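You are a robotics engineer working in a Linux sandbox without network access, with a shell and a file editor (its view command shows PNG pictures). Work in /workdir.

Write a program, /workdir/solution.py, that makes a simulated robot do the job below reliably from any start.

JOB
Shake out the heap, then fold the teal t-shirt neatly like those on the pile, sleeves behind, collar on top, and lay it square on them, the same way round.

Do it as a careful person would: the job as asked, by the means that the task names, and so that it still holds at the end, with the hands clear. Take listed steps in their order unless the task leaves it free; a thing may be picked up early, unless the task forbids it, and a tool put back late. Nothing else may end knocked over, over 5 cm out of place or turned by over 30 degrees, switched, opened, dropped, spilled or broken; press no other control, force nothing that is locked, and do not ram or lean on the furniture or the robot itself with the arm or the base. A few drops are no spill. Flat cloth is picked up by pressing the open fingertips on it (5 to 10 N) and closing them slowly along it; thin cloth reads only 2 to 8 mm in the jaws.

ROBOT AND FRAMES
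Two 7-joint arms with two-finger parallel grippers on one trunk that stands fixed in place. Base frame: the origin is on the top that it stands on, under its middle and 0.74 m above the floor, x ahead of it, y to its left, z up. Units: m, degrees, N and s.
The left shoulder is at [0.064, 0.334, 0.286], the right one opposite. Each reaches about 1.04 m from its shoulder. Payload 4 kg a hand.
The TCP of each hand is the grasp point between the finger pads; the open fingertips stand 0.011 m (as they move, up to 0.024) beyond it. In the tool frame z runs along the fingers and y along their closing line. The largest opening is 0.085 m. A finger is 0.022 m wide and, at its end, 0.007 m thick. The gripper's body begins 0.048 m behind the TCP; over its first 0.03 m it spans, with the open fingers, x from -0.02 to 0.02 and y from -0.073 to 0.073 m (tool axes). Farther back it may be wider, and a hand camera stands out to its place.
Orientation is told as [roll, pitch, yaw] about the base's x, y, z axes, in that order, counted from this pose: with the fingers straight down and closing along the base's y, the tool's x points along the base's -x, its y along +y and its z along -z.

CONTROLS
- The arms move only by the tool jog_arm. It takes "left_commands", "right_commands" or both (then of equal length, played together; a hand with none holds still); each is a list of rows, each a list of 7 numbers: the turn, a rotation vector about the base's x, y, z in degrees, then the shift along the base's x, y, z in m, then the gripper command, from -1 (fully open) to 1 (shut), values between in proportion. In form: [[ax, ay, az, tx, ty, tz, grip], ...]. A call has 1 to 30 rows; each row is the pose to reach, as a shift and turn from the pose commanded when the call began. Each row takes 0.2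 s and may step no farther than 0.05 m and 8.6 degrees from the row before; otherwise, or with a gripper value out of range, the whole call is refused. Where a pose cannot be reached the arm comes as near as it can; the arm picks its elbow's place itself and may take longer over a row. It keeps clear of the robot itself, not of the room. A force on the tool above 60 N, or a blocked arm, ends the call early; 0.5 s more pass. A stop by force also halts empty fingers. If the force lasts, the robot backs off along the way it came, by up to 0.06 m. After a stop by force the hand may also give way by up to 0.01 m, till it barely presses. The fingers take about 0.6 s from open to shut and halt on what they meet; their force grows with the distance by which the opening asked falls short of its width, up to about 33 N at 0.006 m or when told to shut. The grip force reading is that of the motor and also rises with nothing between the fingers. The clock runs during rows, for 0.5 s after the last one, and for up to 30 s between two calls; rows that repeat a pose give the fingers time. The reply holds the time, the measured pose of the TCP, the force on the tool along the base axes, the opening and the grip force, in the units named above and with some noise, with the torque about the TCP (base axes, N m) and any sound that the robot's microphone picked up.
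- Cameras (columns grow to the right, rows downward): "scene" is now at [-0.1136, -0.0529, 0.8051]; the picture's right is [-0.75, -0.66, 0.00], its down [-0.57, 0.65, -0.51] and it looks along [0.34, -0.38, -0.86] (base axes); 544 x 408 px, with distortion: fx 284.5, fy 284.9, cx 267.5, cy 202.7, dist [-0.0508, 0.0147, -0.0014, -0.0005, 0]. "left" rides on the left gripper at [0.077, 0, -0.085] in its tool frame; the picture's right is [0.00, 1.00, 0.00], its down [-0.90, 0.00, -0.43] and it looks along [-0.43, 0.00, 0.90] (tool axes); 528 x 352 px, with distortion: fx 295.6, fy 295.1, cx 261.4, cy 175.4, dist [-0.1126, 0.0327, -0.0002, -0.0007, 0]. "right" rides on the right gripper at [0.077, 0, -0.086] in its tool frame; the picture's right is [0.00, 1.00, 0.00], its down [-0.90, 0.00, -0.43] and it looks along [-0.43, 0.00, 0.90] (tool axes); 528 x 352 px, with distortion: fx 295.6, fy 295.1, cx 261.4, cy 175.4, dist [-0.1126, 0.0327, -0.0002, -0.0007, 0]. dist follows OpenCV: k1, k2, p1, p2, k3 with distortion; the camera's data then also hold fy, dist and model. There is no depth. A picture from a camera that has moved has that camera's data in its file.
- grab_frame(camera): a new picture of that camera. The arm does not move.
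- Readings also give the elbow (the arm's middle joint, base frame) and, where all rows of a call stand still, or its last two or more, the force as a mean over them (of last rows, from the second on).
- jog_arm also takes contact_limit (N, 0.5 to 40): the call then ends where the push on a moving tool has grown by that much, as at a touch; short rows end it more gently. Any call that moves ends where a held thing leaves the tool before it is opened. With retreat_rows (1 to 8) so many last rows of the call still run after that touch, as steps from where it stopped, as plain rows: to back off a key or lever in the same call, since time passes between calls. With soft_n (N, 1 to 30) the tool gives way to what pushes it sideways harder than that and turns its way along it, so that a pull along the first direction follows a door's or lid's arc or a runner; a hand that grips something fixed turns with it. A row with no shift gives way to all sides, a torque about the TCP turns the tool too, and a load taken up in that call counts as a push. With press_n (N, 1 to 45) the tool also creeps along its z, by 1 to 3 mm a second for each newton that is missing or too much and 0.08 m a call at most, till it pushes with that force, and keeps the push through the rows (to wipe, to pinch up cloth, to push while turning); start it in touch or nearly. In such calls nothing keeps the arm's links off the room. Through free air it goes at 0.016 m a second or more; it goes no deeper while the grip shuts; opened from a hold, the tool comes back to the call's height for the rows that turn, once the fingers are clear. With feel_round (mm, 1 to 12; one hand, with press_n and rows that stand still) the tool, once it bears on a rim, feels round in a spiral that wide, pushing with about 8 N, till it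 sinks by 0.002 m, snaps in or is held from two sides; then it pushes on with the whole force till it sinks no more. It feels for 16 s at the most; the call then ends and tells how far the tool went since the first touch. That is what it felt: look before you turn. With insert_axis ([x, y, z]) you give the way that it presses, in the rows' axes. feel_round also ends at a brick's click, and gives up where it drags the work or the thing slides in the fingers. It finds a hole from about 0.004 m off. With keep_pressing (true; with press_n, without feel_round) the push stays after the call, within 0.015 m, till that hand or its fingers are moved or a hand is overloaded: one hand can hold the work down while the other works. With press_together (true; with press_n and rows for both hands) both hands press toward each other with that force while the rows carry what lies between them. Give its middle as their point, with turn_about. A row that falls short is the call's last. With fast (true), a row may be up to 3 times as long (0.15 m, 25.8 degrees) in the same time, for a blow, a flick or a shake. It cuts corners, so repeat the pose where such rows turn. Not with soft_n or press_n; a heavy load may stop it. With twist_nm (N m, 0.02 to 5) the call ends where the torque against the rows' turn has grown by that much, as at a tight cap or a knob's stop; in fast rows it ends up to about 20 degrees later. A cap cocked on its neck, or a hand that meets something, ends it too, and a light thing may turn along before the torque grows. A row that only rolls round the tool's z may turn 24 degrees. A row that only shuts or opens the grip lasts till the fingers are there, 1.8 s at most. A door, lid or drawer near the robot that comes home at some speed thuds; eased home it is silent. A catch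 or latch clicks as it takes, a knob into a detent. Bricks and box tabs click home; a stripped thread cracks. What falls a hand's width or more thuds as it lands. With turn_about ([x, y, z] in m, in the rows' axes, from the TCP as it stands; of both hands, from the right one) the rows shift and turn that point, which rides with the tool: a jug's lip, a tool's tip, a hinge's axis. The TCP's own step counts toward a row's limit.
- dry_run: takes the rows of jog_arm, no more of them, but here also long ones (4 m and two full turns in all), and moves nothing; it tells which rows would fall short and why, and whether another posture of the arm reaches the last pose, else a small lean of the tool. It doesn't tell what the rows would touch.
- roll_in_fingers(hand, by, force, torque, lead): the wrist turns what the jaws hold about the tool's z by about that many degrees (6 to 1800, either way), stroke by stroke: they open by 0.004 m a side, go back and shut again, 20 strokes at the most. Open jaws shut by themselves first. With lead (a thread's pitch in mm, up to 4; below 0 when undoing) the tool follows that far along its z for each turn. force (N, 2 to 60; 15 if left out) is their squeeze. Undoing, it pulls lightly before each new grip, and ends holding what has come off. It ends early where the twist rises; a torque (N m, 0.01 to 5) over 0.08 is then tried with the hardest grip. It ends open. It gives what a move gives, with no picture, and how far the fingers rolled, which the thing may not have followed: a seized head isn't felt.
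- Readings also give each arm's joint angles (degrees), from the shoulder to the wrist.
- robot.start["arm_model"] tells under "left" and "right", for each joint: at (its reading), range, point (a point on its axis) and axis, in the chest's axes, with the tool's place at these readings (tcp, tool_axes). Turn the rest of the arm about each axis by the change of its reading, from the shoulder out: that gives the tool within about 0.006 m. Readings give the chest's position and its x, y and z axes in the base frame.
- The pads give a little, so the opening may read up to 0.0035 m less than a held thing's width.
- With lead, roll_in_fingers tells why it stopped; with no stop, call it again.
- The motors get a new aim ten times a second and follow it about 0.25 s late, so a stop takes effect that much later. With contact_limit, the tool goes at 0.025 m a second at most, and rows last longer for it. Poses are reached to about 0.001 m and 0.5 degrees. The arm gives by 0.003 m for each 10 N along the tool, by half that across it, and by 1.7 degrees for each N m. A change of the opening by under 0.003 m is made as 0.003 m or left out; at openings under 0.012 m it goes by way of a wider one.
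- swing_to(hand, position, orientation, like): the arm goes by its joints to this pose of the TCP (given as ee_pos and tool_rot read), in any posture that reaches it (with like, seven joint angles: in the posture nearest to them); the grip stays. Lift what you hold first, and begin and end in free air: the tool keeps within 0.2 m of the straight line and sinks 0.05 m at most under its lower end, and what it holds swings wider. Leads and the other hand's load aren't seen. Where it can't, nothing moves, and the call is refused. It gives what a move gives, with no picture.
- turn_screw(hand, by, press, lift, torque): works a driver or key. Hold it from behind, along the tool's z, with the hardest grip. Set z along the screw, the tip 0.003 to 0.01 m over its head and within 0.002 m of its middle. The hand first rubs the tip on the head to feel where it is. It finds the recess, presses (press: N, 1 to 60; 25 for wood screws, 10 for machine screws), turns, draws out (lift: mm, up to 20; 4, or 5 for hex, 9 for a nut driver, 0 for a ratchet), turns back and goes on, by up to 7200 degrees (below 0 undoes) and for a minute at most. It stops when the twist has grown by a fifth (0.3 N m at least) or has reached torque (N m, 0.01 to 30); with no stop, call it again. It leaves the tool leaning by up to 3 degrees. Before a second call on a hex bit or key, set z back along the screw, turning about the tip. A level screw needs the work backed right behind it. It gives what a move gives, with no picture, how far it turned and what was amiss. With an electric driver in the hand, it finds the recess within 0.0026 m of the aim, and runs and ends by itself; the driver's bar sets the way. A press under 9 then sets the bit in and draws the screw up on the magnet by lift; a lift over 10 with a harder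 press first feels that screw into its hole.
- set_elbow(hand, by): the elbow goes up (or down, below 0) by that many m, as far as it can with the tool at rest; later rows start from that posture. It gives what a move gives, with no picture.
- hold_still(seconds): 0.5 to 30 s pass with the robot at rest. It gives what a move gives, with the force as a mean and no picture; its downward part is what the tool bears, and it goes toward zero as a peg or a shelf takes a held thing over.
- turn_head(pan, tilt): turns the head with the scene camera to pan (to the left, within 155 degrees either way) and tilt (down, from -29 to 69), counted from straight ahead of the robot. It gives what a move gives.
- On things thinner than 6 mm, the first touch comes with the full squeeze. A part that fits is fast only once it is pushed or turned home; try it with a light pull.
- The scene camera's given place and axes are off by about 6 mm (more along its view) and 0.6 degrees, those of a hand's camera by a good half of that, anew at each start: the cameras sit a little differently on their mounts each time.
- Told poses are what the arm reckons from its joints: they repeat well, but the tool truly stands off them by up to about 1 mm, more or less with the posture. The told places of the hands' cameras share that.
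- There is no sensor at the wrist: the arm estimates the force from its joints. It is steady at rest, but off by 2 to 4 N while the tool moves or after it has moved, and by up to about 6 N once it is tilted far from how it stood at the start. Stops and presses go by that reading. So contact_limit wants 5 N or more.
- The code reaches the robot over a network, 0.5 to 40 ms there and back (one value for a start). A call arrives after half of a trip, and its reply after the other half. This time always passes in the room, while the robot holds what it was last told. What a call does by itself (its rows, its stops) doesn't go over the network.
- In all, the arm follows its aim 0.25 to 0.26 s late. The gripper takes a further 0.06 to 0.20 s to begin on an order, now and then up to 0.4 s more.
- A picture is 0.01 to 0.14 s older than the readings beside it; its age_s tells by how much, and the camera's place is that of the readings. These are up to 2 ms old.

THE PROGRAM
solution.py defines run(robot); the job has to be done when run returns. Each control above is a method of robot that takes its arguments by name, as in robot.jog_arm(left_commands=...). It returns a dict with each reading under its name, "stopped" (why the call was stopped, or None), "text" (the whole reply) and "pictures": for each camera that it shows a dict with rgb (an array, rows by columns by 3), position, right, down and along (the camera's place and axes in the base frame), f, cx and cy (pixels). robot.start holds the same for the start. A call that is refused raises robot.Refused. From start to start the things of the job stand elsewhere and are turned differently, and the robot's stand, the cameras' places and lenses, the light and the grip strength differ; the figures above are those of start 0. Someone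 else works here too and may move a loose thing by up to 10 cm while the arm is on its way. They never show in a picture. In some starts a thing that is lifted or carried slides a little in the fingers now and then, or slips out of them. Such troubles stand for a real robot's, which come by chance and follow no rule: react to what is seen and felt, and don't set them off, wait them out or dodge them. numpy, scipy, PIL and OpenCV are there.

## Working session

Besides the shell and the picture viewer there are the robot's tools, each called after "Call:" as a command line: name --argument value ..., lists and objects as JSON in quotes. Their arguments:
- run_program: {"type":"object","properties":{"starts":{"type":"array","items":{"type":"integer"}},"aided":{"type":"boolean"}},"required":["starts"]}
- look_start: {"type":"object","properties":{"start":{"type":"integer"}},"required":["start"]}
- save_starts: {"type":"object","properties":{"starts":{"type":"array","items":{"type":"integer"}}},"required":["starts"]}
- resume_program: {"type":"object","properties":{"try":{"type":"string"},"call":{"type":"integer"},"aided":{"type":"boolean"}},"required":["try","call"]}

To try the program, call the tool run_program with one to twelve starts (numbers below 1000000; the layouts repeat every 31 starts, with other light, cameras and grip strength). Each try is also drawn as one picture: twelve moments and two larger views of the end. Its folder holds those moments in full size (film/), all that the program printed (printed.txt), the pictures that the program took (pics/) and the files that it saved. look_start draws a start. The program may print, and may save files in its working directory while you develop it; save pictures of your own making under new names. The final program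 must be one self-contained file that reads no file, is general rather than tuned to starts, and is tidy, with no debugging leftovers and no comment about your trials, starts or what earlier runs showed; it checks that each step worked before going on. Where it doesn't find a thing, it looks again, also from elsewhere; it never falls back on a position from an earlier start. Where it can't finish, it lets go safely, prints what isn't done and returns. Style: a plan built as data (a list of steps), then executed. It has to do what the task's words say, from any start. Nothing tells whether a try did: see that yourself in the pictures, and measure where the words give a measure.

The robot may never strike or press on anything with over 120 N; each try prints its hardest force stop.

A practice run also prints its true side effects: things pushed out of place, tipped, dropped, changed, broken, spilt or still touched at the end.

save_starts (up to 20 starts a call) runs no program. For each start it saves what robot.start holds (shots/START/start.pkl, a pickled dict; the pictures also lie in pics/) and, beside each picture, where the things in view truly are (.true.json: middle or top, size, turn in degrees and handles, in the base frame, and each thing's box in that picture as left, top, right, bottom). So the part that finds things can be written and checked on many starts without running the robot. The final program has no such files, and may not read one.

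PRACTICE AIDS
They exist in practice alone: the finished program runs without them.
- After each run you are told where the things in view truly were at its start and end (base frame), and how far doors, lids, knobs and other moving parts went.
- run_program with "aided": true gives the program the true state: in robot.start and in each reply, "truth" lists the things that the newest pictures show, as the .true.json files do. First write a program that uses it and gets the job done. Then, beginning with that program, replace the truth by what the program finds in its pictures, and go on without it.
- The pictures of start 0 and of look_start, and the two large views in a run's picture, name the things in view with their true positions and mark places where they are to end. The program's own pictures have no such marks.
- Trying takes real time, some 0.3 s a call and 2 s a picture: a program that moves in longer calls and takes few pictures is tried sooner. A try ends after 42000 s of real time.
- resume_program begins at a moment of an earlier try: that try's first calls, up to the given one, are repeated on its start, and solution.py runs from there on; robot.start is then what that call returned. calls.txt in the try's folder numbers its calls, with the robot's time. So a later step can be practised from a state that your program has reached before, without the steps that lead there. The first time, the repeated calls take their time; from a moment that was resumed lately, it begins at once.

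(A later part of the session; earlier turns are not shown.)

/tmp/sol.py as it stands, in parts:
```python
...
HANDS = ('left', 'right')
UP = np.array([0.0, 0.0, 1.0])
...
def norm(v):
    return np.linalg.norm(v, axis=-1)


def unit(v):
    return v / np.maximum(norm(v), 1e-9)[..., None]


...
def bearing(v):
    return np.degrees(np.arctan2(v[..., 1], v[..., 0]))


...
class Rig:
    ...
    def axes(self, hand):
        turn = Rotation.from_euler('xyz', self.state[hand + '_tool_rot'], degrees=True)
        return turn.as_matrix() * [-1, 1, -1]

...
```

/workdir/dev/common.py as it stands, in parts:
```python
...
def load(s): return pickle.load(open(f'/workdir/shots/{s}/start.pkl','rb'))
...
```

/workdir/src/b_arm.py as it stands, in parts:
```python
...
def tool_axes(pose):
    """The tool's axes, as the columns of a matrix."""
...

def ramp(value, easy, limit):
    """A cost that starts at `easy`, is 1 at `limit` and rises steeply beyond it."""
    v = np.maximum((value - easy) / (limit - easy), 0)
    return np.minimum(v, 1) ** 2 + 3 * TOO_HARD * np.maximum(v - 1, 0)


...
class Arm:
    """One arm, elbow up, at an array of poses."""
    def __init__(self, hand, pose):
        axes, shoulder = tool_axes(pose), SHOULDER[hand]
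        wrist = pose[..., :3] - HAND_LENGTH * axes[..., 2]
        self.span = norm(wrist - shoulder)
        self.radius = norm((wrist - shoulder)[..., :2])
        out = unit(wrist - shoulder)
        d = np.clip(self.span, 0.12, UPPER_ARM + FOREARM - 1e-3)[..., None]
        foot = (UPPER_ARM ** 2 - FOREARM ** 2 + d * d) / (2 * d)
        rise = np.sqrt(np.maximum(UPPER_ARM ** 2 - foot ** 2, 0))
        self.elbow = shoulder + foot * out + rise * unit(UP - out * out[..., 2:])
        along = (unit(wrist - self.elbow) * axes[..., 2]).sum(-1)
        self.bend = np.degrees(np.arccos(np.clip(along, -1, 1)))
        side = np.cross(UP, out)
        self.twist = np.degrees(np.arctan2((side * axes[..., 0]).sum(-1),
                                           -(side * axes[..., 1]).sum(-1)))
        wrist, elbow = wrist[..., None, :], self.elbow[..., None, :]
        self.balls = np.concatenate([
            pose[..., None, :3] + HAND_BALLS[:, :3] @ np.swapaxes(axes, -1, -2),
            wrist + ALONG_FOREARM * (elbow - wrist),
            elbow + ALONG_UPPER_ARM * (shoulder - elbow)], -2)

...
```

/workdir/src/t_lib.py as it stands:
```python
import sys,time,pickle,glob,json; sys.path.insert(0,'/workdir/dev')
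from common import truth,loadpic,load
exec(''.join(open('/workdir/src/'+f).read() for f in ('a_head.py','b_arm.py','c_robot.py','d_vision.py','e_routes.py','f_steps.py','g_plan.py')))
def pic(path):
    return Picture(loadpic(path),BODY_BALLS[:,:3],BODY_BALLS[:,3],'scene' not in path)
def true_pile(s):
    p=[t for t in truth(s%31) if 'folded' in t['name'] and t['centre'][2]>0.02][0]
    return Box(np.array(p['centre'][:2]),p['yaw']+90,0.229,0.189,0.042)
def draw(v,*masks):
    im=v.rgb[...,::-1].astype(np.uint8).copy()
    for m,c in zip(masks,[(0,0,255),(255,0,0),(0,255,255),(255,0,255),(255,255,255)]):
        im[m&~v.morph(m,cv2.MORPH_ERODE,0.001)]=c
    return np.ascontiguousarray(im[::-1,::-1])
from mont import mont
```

View /workdir/pics/v.png

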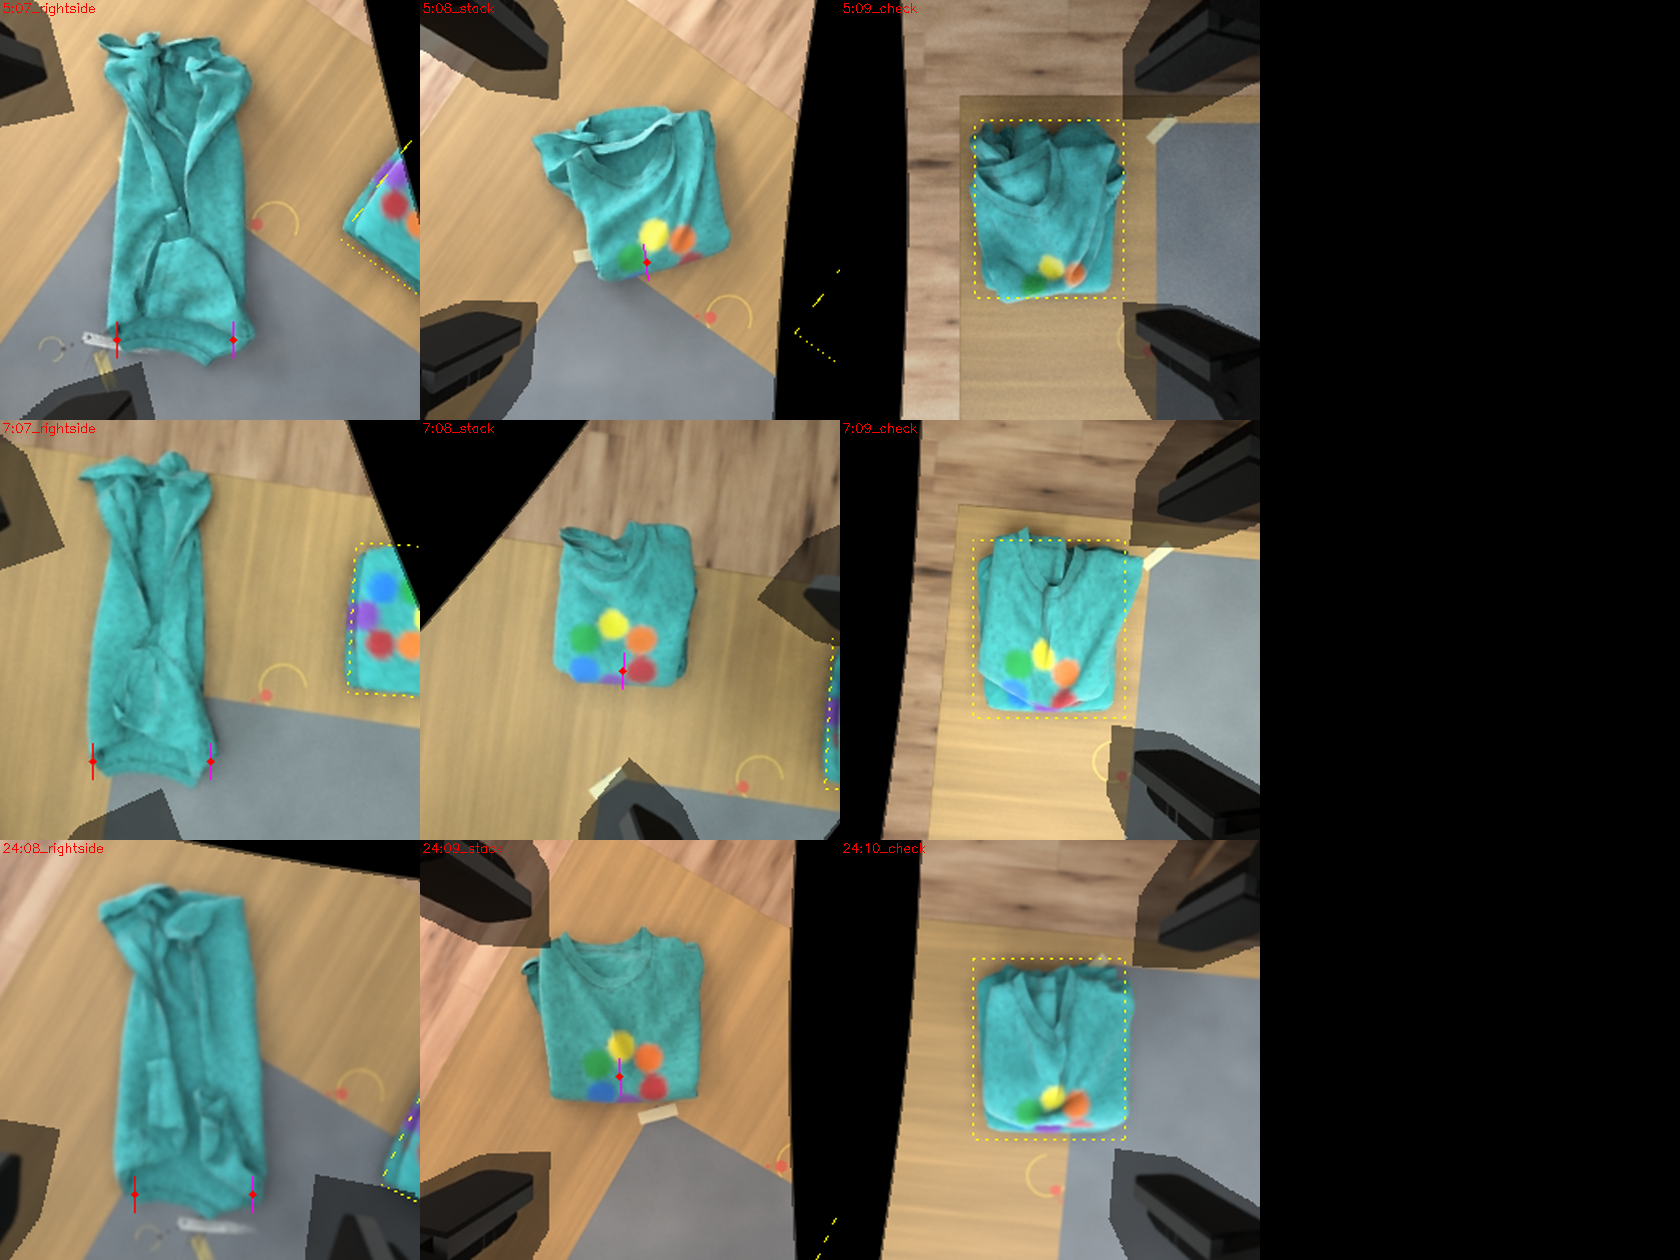

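```bash
cd /workdir; grep -v "truth own" runs/014_start29/log.txt | cut -c1-250 | sed -n 5,50p; grep -h -E "NOTE|elbow off|set_elbow" runs/014_start{5,7,12,13,24,25,19}/log.txt | cut -c1-200 | head -70
```

```text
  15.4    12 STEP find
  18.5    18    look v01_find.png right eye [0.368, -0.44, 0.561]
  20.7    20    look v02_find.png right eye [0.22, -0.52, 0.501]
  22.3    22    pile [0.218, -0.524] -133.609 0.221 0.188 0.04
  24.9    28    lays {'shaken': ([0.121, -0.018], -23.609, True, 3.472), 'forward': ([0.19, 0.055], -43.609, True, 8.149)}
  24.9    28 STEP shake
  26.9    31    look v03_shake.png right eye [0.42, -0.354, 0.38]
  26.9    31    route 5.1 l at [0.325, -0.293] yaw 334 lean 6/11 r at [0.517, -0.388] yaw 334 lean 0/35
  30.6    34    elbow off right 0.233 twist -20 [-47.3, 48.5, -71.4, 101.6, 55.5, 66.0, -68.1]
  32.9    36    set_elbow right [-23.6, 29.5, -25.0, 102.5, 20.0, 46.5, -38.0]
  40.3   238    fingers l w0.0036 g27 z0.026 F[-1.7, -0.9, 6.8] r w0.0073 g3 z0.027 F[-0.3, 1.3, 6.9]
  41.8   287    fingers l w0.0036 g27 z0.026 F[-1.5, -0.8, 7.0] r w0.0044 g26 z0.029 F[-0.5, 0.5, 2.4]
  51.6   571    STOP jog_arm stopped in row 4 (left hand): the force on the tool changed by as much as was asked; the commanded pose now lies on the 
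  51.6   571    taut 0.454 l w0.0036 g27 z0.351 F[-1.7, -1.7, 0.3] r w0.0039 g27 z0.352 F[3.4, 3.6, 0.5]
  59.0   777    NOTE right hand out of reach, approached as far as the arm can: row 6 (row 6: the arm would meet the robot's body; short by 0.012 m and 0.0 degrees)
  59.0   777    elbow off right 0.145 twist -120 [63.0, -25.2, 31.2, 133.4, -16.8, 87.2, -146.5]
  59.0   777 TROUBLE the left hand fell short -> None l w0.0036 g27 z0.293 F[-2.8, -1.8, 1.9] r w0.0039 g27 z0.303 F[3.6, 3.6, 0.8]
  61.1   829    NOTE right hand out of reach, approached as far as the arm can: row 2 (row 2: the arm would meet the robot's body; short by 0.0 m and 6.0 degrees)
  61.1   829    elbow off right 0.278 twist -114 [95.3, -37.0, 48.9, 134.8, -12.5, 80.6, -165.6]
  61.1   829 STEP shake
  67.0   862    elbow off right 0.332 twist 116 [163.8, -52.5, 51.1, 75.4, 37.2, 117.4, 44.5]
  70.4   865    set_elbow right [156.4, -10.2, 123.2, 75.5, -8.9, 103.9, 104.8]
  70.4   866    look v04_shake.png right eye [0.282, -0.084, 0.561]
  70.4   866    route 11.3 l at [0.185, 0.052] yaw 235 lean 0/0 r at [-0.016, -0.24] yaw 115 lean 30/30
  73.8   869    elbow off right 0.479 twist -7 [174.1, 75.4, 124.0, 139.3, -30.0, 99.4, 92.1]
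  74.7   870    set_elbow right [175.1, 73.4, 122.4, 139.4, -30.5, 97.6, 89.8]
  75.9   886    elbow off right 0.473 twist -6 [172.1, 93.2, 100.2, 141.3, -53.1, 99.8, 90.0]
  79.0   989    elbow off right 0.472 twist -6 [172.1, 93.1, 100.0, 141.8, -53.6, 99.4, 90.2]
  79.0   989    fingers l w0.0039 g27 z0.026 F[-0.5, -1.1, 5.7] r w0.0023 g27 z0.029 F[-1.8, 1.6, 7.1]
  86.6  1240    elbow off right 0.252 twist 18 [132.1, -33.3, 42.6, 112.8, 16.7, 102.3, -27.6]
  91.1  1362    STOP jog_arm stopped in row 2 (left hand): the force on the tool changed by as much as was asked; the commanded pose now lies on the 
  91.1  1362    elbow off right 0.148 twist 33 [82.0, -26.6, 25.2, 115.5, 7.1, 98.5, 7.0]
  91.1  1362    taut 0.448 l w0.0036 g27 z0.353 F[-1.6, -1.7, 1.2] r w0.0023 g26 z0.354 F[1.3, 3.3, 2.0]
  93.6  1428    elbow off right 0.139 twist 32 [81.5, -25.6, 25.4, 115.3, 7.0, 97.9, 7.8]
  99.4  1574 STEP spread
 101.7  1577    look v05_spread.png right eye [0.282, -0.085, 0.56]
 101.7  1578    route 11.4 l at [0.236, 0.038] yaw 244 lean 12/35 r at [0.124, -0.194] yaw 84 lean 24/35
 113.2  1748    fingers l w0.0036 g26 z0.027 F[0.5, 0.1, 7.3] r w0.0039 g7 z0.027 F[-0.2, 1.9, 5.8]
 119.5  1926    fingers l w0.0036 g27 z0.027 F[0.3, 0.0, 7.2] r w0.0039 g5 z0.029 F[-1.4, 1.4, 2.1]
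 124.8  2055    STOP jog_arm stopped in row 1 (right hand): the force on the tool changed by as much as was asked; the commanded pose now lies on the
 124.8  2055    taut 0.289 l w0.0036 g26 z0.473 F[-1.0, -1.7, -0.1] r w0.0039 g5 z0.475 F[-0.1, 2.0, -0.8]
 136.4  2316    elbow off left 0.139 twist -48 [16.6, 30.0, -52.3, 123.8, 20.7, 37.4, 22.3]
 136.4  2316    elbow off right 0.15 twist 28 [89.3, 33.5, 55.8, 135.8, -20.4, 61.7, 62.2]
 136.4  2316 STEP measure
 139.0  2322    elbow off left 0.132 twist -2 [-11.5, -18.8, -44.3, 99.1, -28.9, 65.2, 30.9]
 139.0  2322    elbow off right 0.131 twist 23 [57.7, 21.1, 78.2, 104.2, -21.5, 73.1, 49.5]
  76.0  1102    elbow off left 0.143 twist -53 [-143.8, -36.5, -131.5, 105.9, -33.9, 53.5, 88.0]
  81.7  1108    elbow off left 0.146 twist -46 [-142.4, -38.0, -132.0, 108.8, -36.8, 50.0, 83.5]
  83.2  1110    set_elbow left [-156.5, -32.1, -154.0, 109.3, -20.2, 43.0, 68.2]
  98.1  1498    elbow off right 0.205 twist 15 [-14.9, 47.5, -58.7, 110.1, 14.0, 41.8, -8.1]
 103.3  1507    elbow off right 0.145 twist 11 [-6.4, 39.3, -46.1, 108.1, 37.5, 48.8, -23.8]
 105.5  1509    set_elbow right [21.1, 30.4, -4.1, 109.3, 3.4, 40.3, 8.6]
 114.1  1726    elbow off left 0.133 twist -43 [-146.7, -38.4, -137.3, 109.7, -75.2, 51.5, 110.4]
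 116.6  1743    elbow off left 0.154 twist -1 [-83.3, -22.0, -86.6, 75.8, -31.7, 88.8, 29.6]
 118.4  1745    set_elbow left [-93.0, -10.3, -115.4, 75.9, -14.2, 82.2, 15.4]
 132.1  2098    elbow off left 0.134 twist -77 [-174.7, -62.9, -134.9, 65.1, -62.1, 109.7, 93.6]
 134.9  2105    elbow off left 0.137 twist -47 [-120.6, -22.5, -108.0, 90.5, -39.3, 78.0, 77.1]
 139.4  2110    elbow off left 0.195 twist -39 [-154.9, -29.8, -93.8, 101.6, -30.5, 78.0, 76.5]
 141.4  2111    set_elbow left [-174.5, -13.9, -131.7, 101.8, -11.1, 69.2, 54.8]
  44.2   470    elbow off right 0.154 twist 70 [1.0, 29.1, -73.5, 80.1, 27.7, 90.8, 43.7]
  49.7   642    elbow off right 0.164 twist 86 [-20.4, 28.2, -79.2, 84.3, 27.5, 89.9, 58.1]
  52.5   729    elbow off right 0.137 twist 85 [-17.7, 24.5, -72.2, 84.3, 23.2, 87.9, 61.7]
  58.4   898    elbow off right 0.155 twist 87 [4.6, 54.9, -50.6, 73.6, 42.1, 70.3, 59.0]
  63.8   907    elbow off right 0.175 twist 85 [2.9, 38.1, -56.6, 119.9, 39.1, 42.1, 43.7]
  65.9   909    set_elbow right [27.0, 26.2, -19.8, 120.8, 4.4, 33.6, 78.6]
 104.5  1636    elbow off left 0.132 twist 114 [39.8, 48.4, 47.3, 80.3, -36.6, 67.0, -86.6]
  86.2  1112    elbow off right 0.152 twist 31 [-95.2, -58.7, -128.2, 67.6, -55.7, 67.9, 64.2]
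  87.9  1114    set_elbow right [-107.6, -51.4, -158.5, 68.4, -29.0, 55.9, 51.0]
 107.4  1472    elbow off right 0.156 twist 53 [-104.9, -36.9, -128.1, 113.5, -38.8, 48.8, 94.2]
 109.4  1473    set_elbow right [-130.2, -28.2, -165.5, 114.4, -10.9, 38.6, 67.3]
 129.6  1884    elbow off left 0.183 twist 136 [94.2, 31.4, 75.2, 138.8, -47.5, 42.8, -79.0]
 129.6  1884    elbow off right 0.352 twist -140 [-78.6, -64.6, -88.3, 114.2, -71.5, 83.1, -72.0]
 132.0  1885    set_elbow left [61.3, 16.9, 26.4, 137.8, -16.0, 27.8, -117.7]
 135.3  1889    set_elbow right [-115.9, -28.2, -163.2, 115.3, -21.2, 35.3, -116.2]
  57.2   635    elbow off left 0.161 twist -90 [-26.0, 32.1, -58.3, 130.5, 37.2, 35.8, 48.5]
  59.4   637    set_elbow left [0.3, 21.0, -20.6, 131.1, 2.0, 29.0, 85.7]
  92.5  1232    elbow off right 0.167 twist 14 [-8.6, 44.4, -49.4, 107.0, 3.6, 42.1, 0.8]
  41.3   329    elbow off right 0.143 twist 70 [3.5, 27.9, -68.8, 79.8, 26.1, 89.5, 45.3]
  46.9   509    elbow off right 0.146 twist 86 [-18.5, 26.0, -74.2, 84.2, 25.1, 88.3, 60.7]
  49.8   604    elbow off right 0.134 twist 85 [-16.2, 24.4, -70.3, 84.2, 23.0, 87.5, 61.5]
  56.6   792    elbow off right 0.153 twist 87 [5.1, 56.0, -50.7, 71.6, 42.4, 71.1, 59.6]
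 124.5  1950    elbow off left 0.185 twist -69 [-48.3, 47.0, -49.9, 120.7, -38.4, 14.3, 109.9]
 154.0  2588    elbow off left 0.237 twist -71 [-51.0, 52.6, -68.3, 100.5, 40.9, 47.7, 32.9]
 157.0  2627    elbow off left 0.192 twist -58 [-57.7, 29.9, -89.0, 95.5, 21.6, 68.2, 27.6]
 159.1  2629    set_elbow left [-42.7, 12.0, -52.0, 95.9, -5.5, 65.3, 53.9]
 110.4  1916    elbow off left 0.222 twist 14 [-51.7, 48.8, -58.4, 131.2, -31.4, 7.5, 17.4]
 130.1  2184    elbow off left 0.197 twist -44 [-6.4, 55.3, -58.5, 86.8, 49.9, 66.7, 5.9]
 132.6  2185    set_elbow left [21.2, 40.7, -4.5, 88.0, 3.9, 51.6, 40.5]
  21.7    21    elbow off right 0.136 twist -118 [-76.0, -18.7, -48.3, 101.1, 4.1, 91.6, -90.7]
  27.8    29    elbow off right 0.154 twist -127 [-14.4, 31.7, -63.7, 91.5, 37.1, 91.4, -154.3]
  30.1    31    set_elbow right [11.2, 19.9, -19.9, 92.3, 20.3, 81.6, -135.8]
  71.1  1117    elbow off right 0.25 twist 6 [-4.7, 43.8, -76.0, 134.1, 47.2, 58.1, -53.4]
  73.5  1120    set_elbow right [23.1, 21.2, -28.5, 134.8, 16.1, 39.5, -12.5]
 132.0  2394    elbow off right 0.227 twist 86 [-33.7, 52.7, -60.3, 113.1, 7.6, 26.8, 74.5]
 171.5  2961    elbow off left 0.136 twist -45 [23.3, 58.9, -49.5, 60.2, 37.2, 66.7, 24.2]
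```

```bash
cd /workdir/src; cat > /tmp/j.py <<'P'
exec(open('/workdir/src/t_lib.py').read())
st=load(0)
for h in HANDS:
    m=st['arm_model'][h]
    print(h, [k for k in m] if isinstance(m,dict) else len(m))
    js=m['joints'] if isinstance(m,dict) and 'joints' in m else m
    print(json.dumps(m)[:1800])
P
python3 /tmp/j.py
```

```text
left ['at', 'range', 'point', 'axis', 'slides', 'tcp', 'tool_axes']
{"at": [42.26, 32.41, 0.5, 50.11, -0.23, 97.45, 138.19], "range": [[-175.0, 175.0], [-126.0, 126.0], [-175.0, 175.0], [2.0, 145.0], [-175.0, 175.0], [-117.0, 117.0], [-175.0, 175.0]], "point": [[0.06, 0.33, -0.1283], [0.0636, 0.334, 0.0], [0.1514, 0.2629, 0.1776], [0.2306, 0.1823, 0.3552], [0.3802, 0.0396, 0.3824], [0.4583, -0.0306, 0.3962], [0.4583, -0.0307, 0.2287]], "axis": [[0.0, 0.0, -1.0], [0.6724, 0.7401, 0.0], [0.3967, -0.3604, 0.8443], [0.667, 0.745, 0.0047], [0.7383, -0.6618, 0.1303], [0.6674, 0.7447, 0.0007], [0.0009, 0.0001, -1.0]], "slides": [false, false, false, false, false, false, false], "tcp": [0.4584, -0.0307, 0.0867], "tool_axes": [[-1.0, 0.001, -0.0009], [0.001, 1.0, 0.0001], [0.0009, 0.0001, -1.0]]}
right ['at', 'range', 'point', 'axis', 'slides', 'tcp', 'tool_axes']
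{"at": [-28.95, 23.51, 14.87, 85.11, -6.16, 72.14, -135.48], "range": [[-175.0, 175.0], [-126.0, 126.0], [-175.0, 175.0], [2.0, 145.0], [-175.0, 175.0], [-117.0, 117.0], [-175.0, 175.0]], "point": [[0.06, -0.33, -0.1283], [0.0574, -0.3347, 0.0], [0.1277, -0.3809, 0.1929], [0.2055, -0.4169, 0.3852], [0.3512, -0.5514, 0.3208], [0.4232, -0.622, 0.2884], [0.4234, -0.622, 0.1209]], "axis": [[0.0, 0.0, 1.0], [0.4841, 0.875, 0.0], [-0.3491, 0.1931, -0.917], [0.6739, 0.7317, -0.1024], [-0.6786, 0.6677, 0.3059], [0.7013, 0.7128, -0.0002], [-0.0005, 0.0008, 1.0]], "slides": [false, false, false, false, false, false, false], "tcp": [0.4235, -0.6221, -0.0211], "tool_axes": [[-1.0, 0.0002, -0.0005], [0.0002, 1.0, -0.0008], [0.0005, -0.0008, -1.0]]}
```

```bash
cd /workdir/src; cp -r ../src /tmp/src_014; python3 - <<'P'
s=open('b_arm.py').read()
old=s[s.index("        along = (unit(wrist - self.elbow) * axes[..., 2]).sum(-1)"):s.index("        wrist, elbow = wrist[..., None, :]")]
new='''        side, fingers = unit(np.cross(UP, out)), axes[..., 2]
        upper, fore = unit(self.elbow - shoulder), unit(wrist - self.elbow)
        hinge = unit(np.cross(fore, fingers))
        self.bend = turn_between(fore, fingers, hinge)
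        self.twist = turn_between(-axes[..., 1], hinge, fingers)
        mirror = np.sign(shoulder[1])
        self.joints = np.stack([
            -mirror * bearing(out), turn_between(UP, upper, side), 0 * self.span,
            turn_between(upper, fore, side), mirror * turn_between(side, hinge, fore),
            self.bend, -mirror * self.twist], -1)
'''
s=s.replace(old,new)
s=s.replace('''def ramp(value''','''def turn_between(a, b, axis):
    return np.degrees(np.arctan2((np.cross(a, b) * axis).sum(-1), (a * b).sum(-1)))


def ramp(value''')
open('b_arm.py','w').write(s)
P
cat > /tmp/j.py <<'P'
exec(open('/workdir/src/t_lib.py').read())
st=load(0); rng=np.random.default_rng(0)
def fk(h,q):
    m=st['arm_model'][h]; P=np.array(m['point']+[m['tcp']]); A=np.array(m['axis']); T=np.array(m['tool_axes']).T
    for i in range(7):
        R=Rotation.from_rotvec(unit(A[i])*(q[i]-m['at'][i]),degrees=True).as_matrix()
        P[i+1:]=P[i]+(P[i+1:]-P[i])@R.T; A[i+1:]=A[i+1:]@R.T; T=R@T
    return P[-1]+[0,0,0.2858],T
for h in HANDS:
  for _ in range(4):
    pose=np.r_[rng.uniform(0.3,0.5),rng.uniform(-0.1,0.1),rng.uniform(0.05,0.3),rng.uniform(-180,180),rng.uniform(-30,30,2)]
    a=Arm(h,pose); p,T=fk(h,a.joints); print(h,np.round(a.joints),round(norm(p-pose[:3]),4),np.round(np.abs(T-tool_axes(pose)).max(),3))
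P
python3 /tmp/j.py
```

```text
left [ 28.  49.   0.  89. -39.  54. 173.] 0.0014 0.0
left [ 44.  53.   0.  56.   8. 105. 159.] 0.0014 0.0
left [ 38.  57.   0.  32. -16. 106.  76.] 0.0014 0.0
left [ 40.  40.   0. 102. -20.  42. 111.] 0.0014 0.0
right [ 40.  35.   0.  61.  -0.  98. 133.] 0.0014 0.0
right [ 33.  37.   0. 102. -17.  37.  61.] 0.0014 0.0
right [ 44.  28.   0.  75. -11.  73. -92.] 0.0014 0.0
right [ 51.  29.   0. 104.  25.  45.  72.] 0.0014 0.0
```

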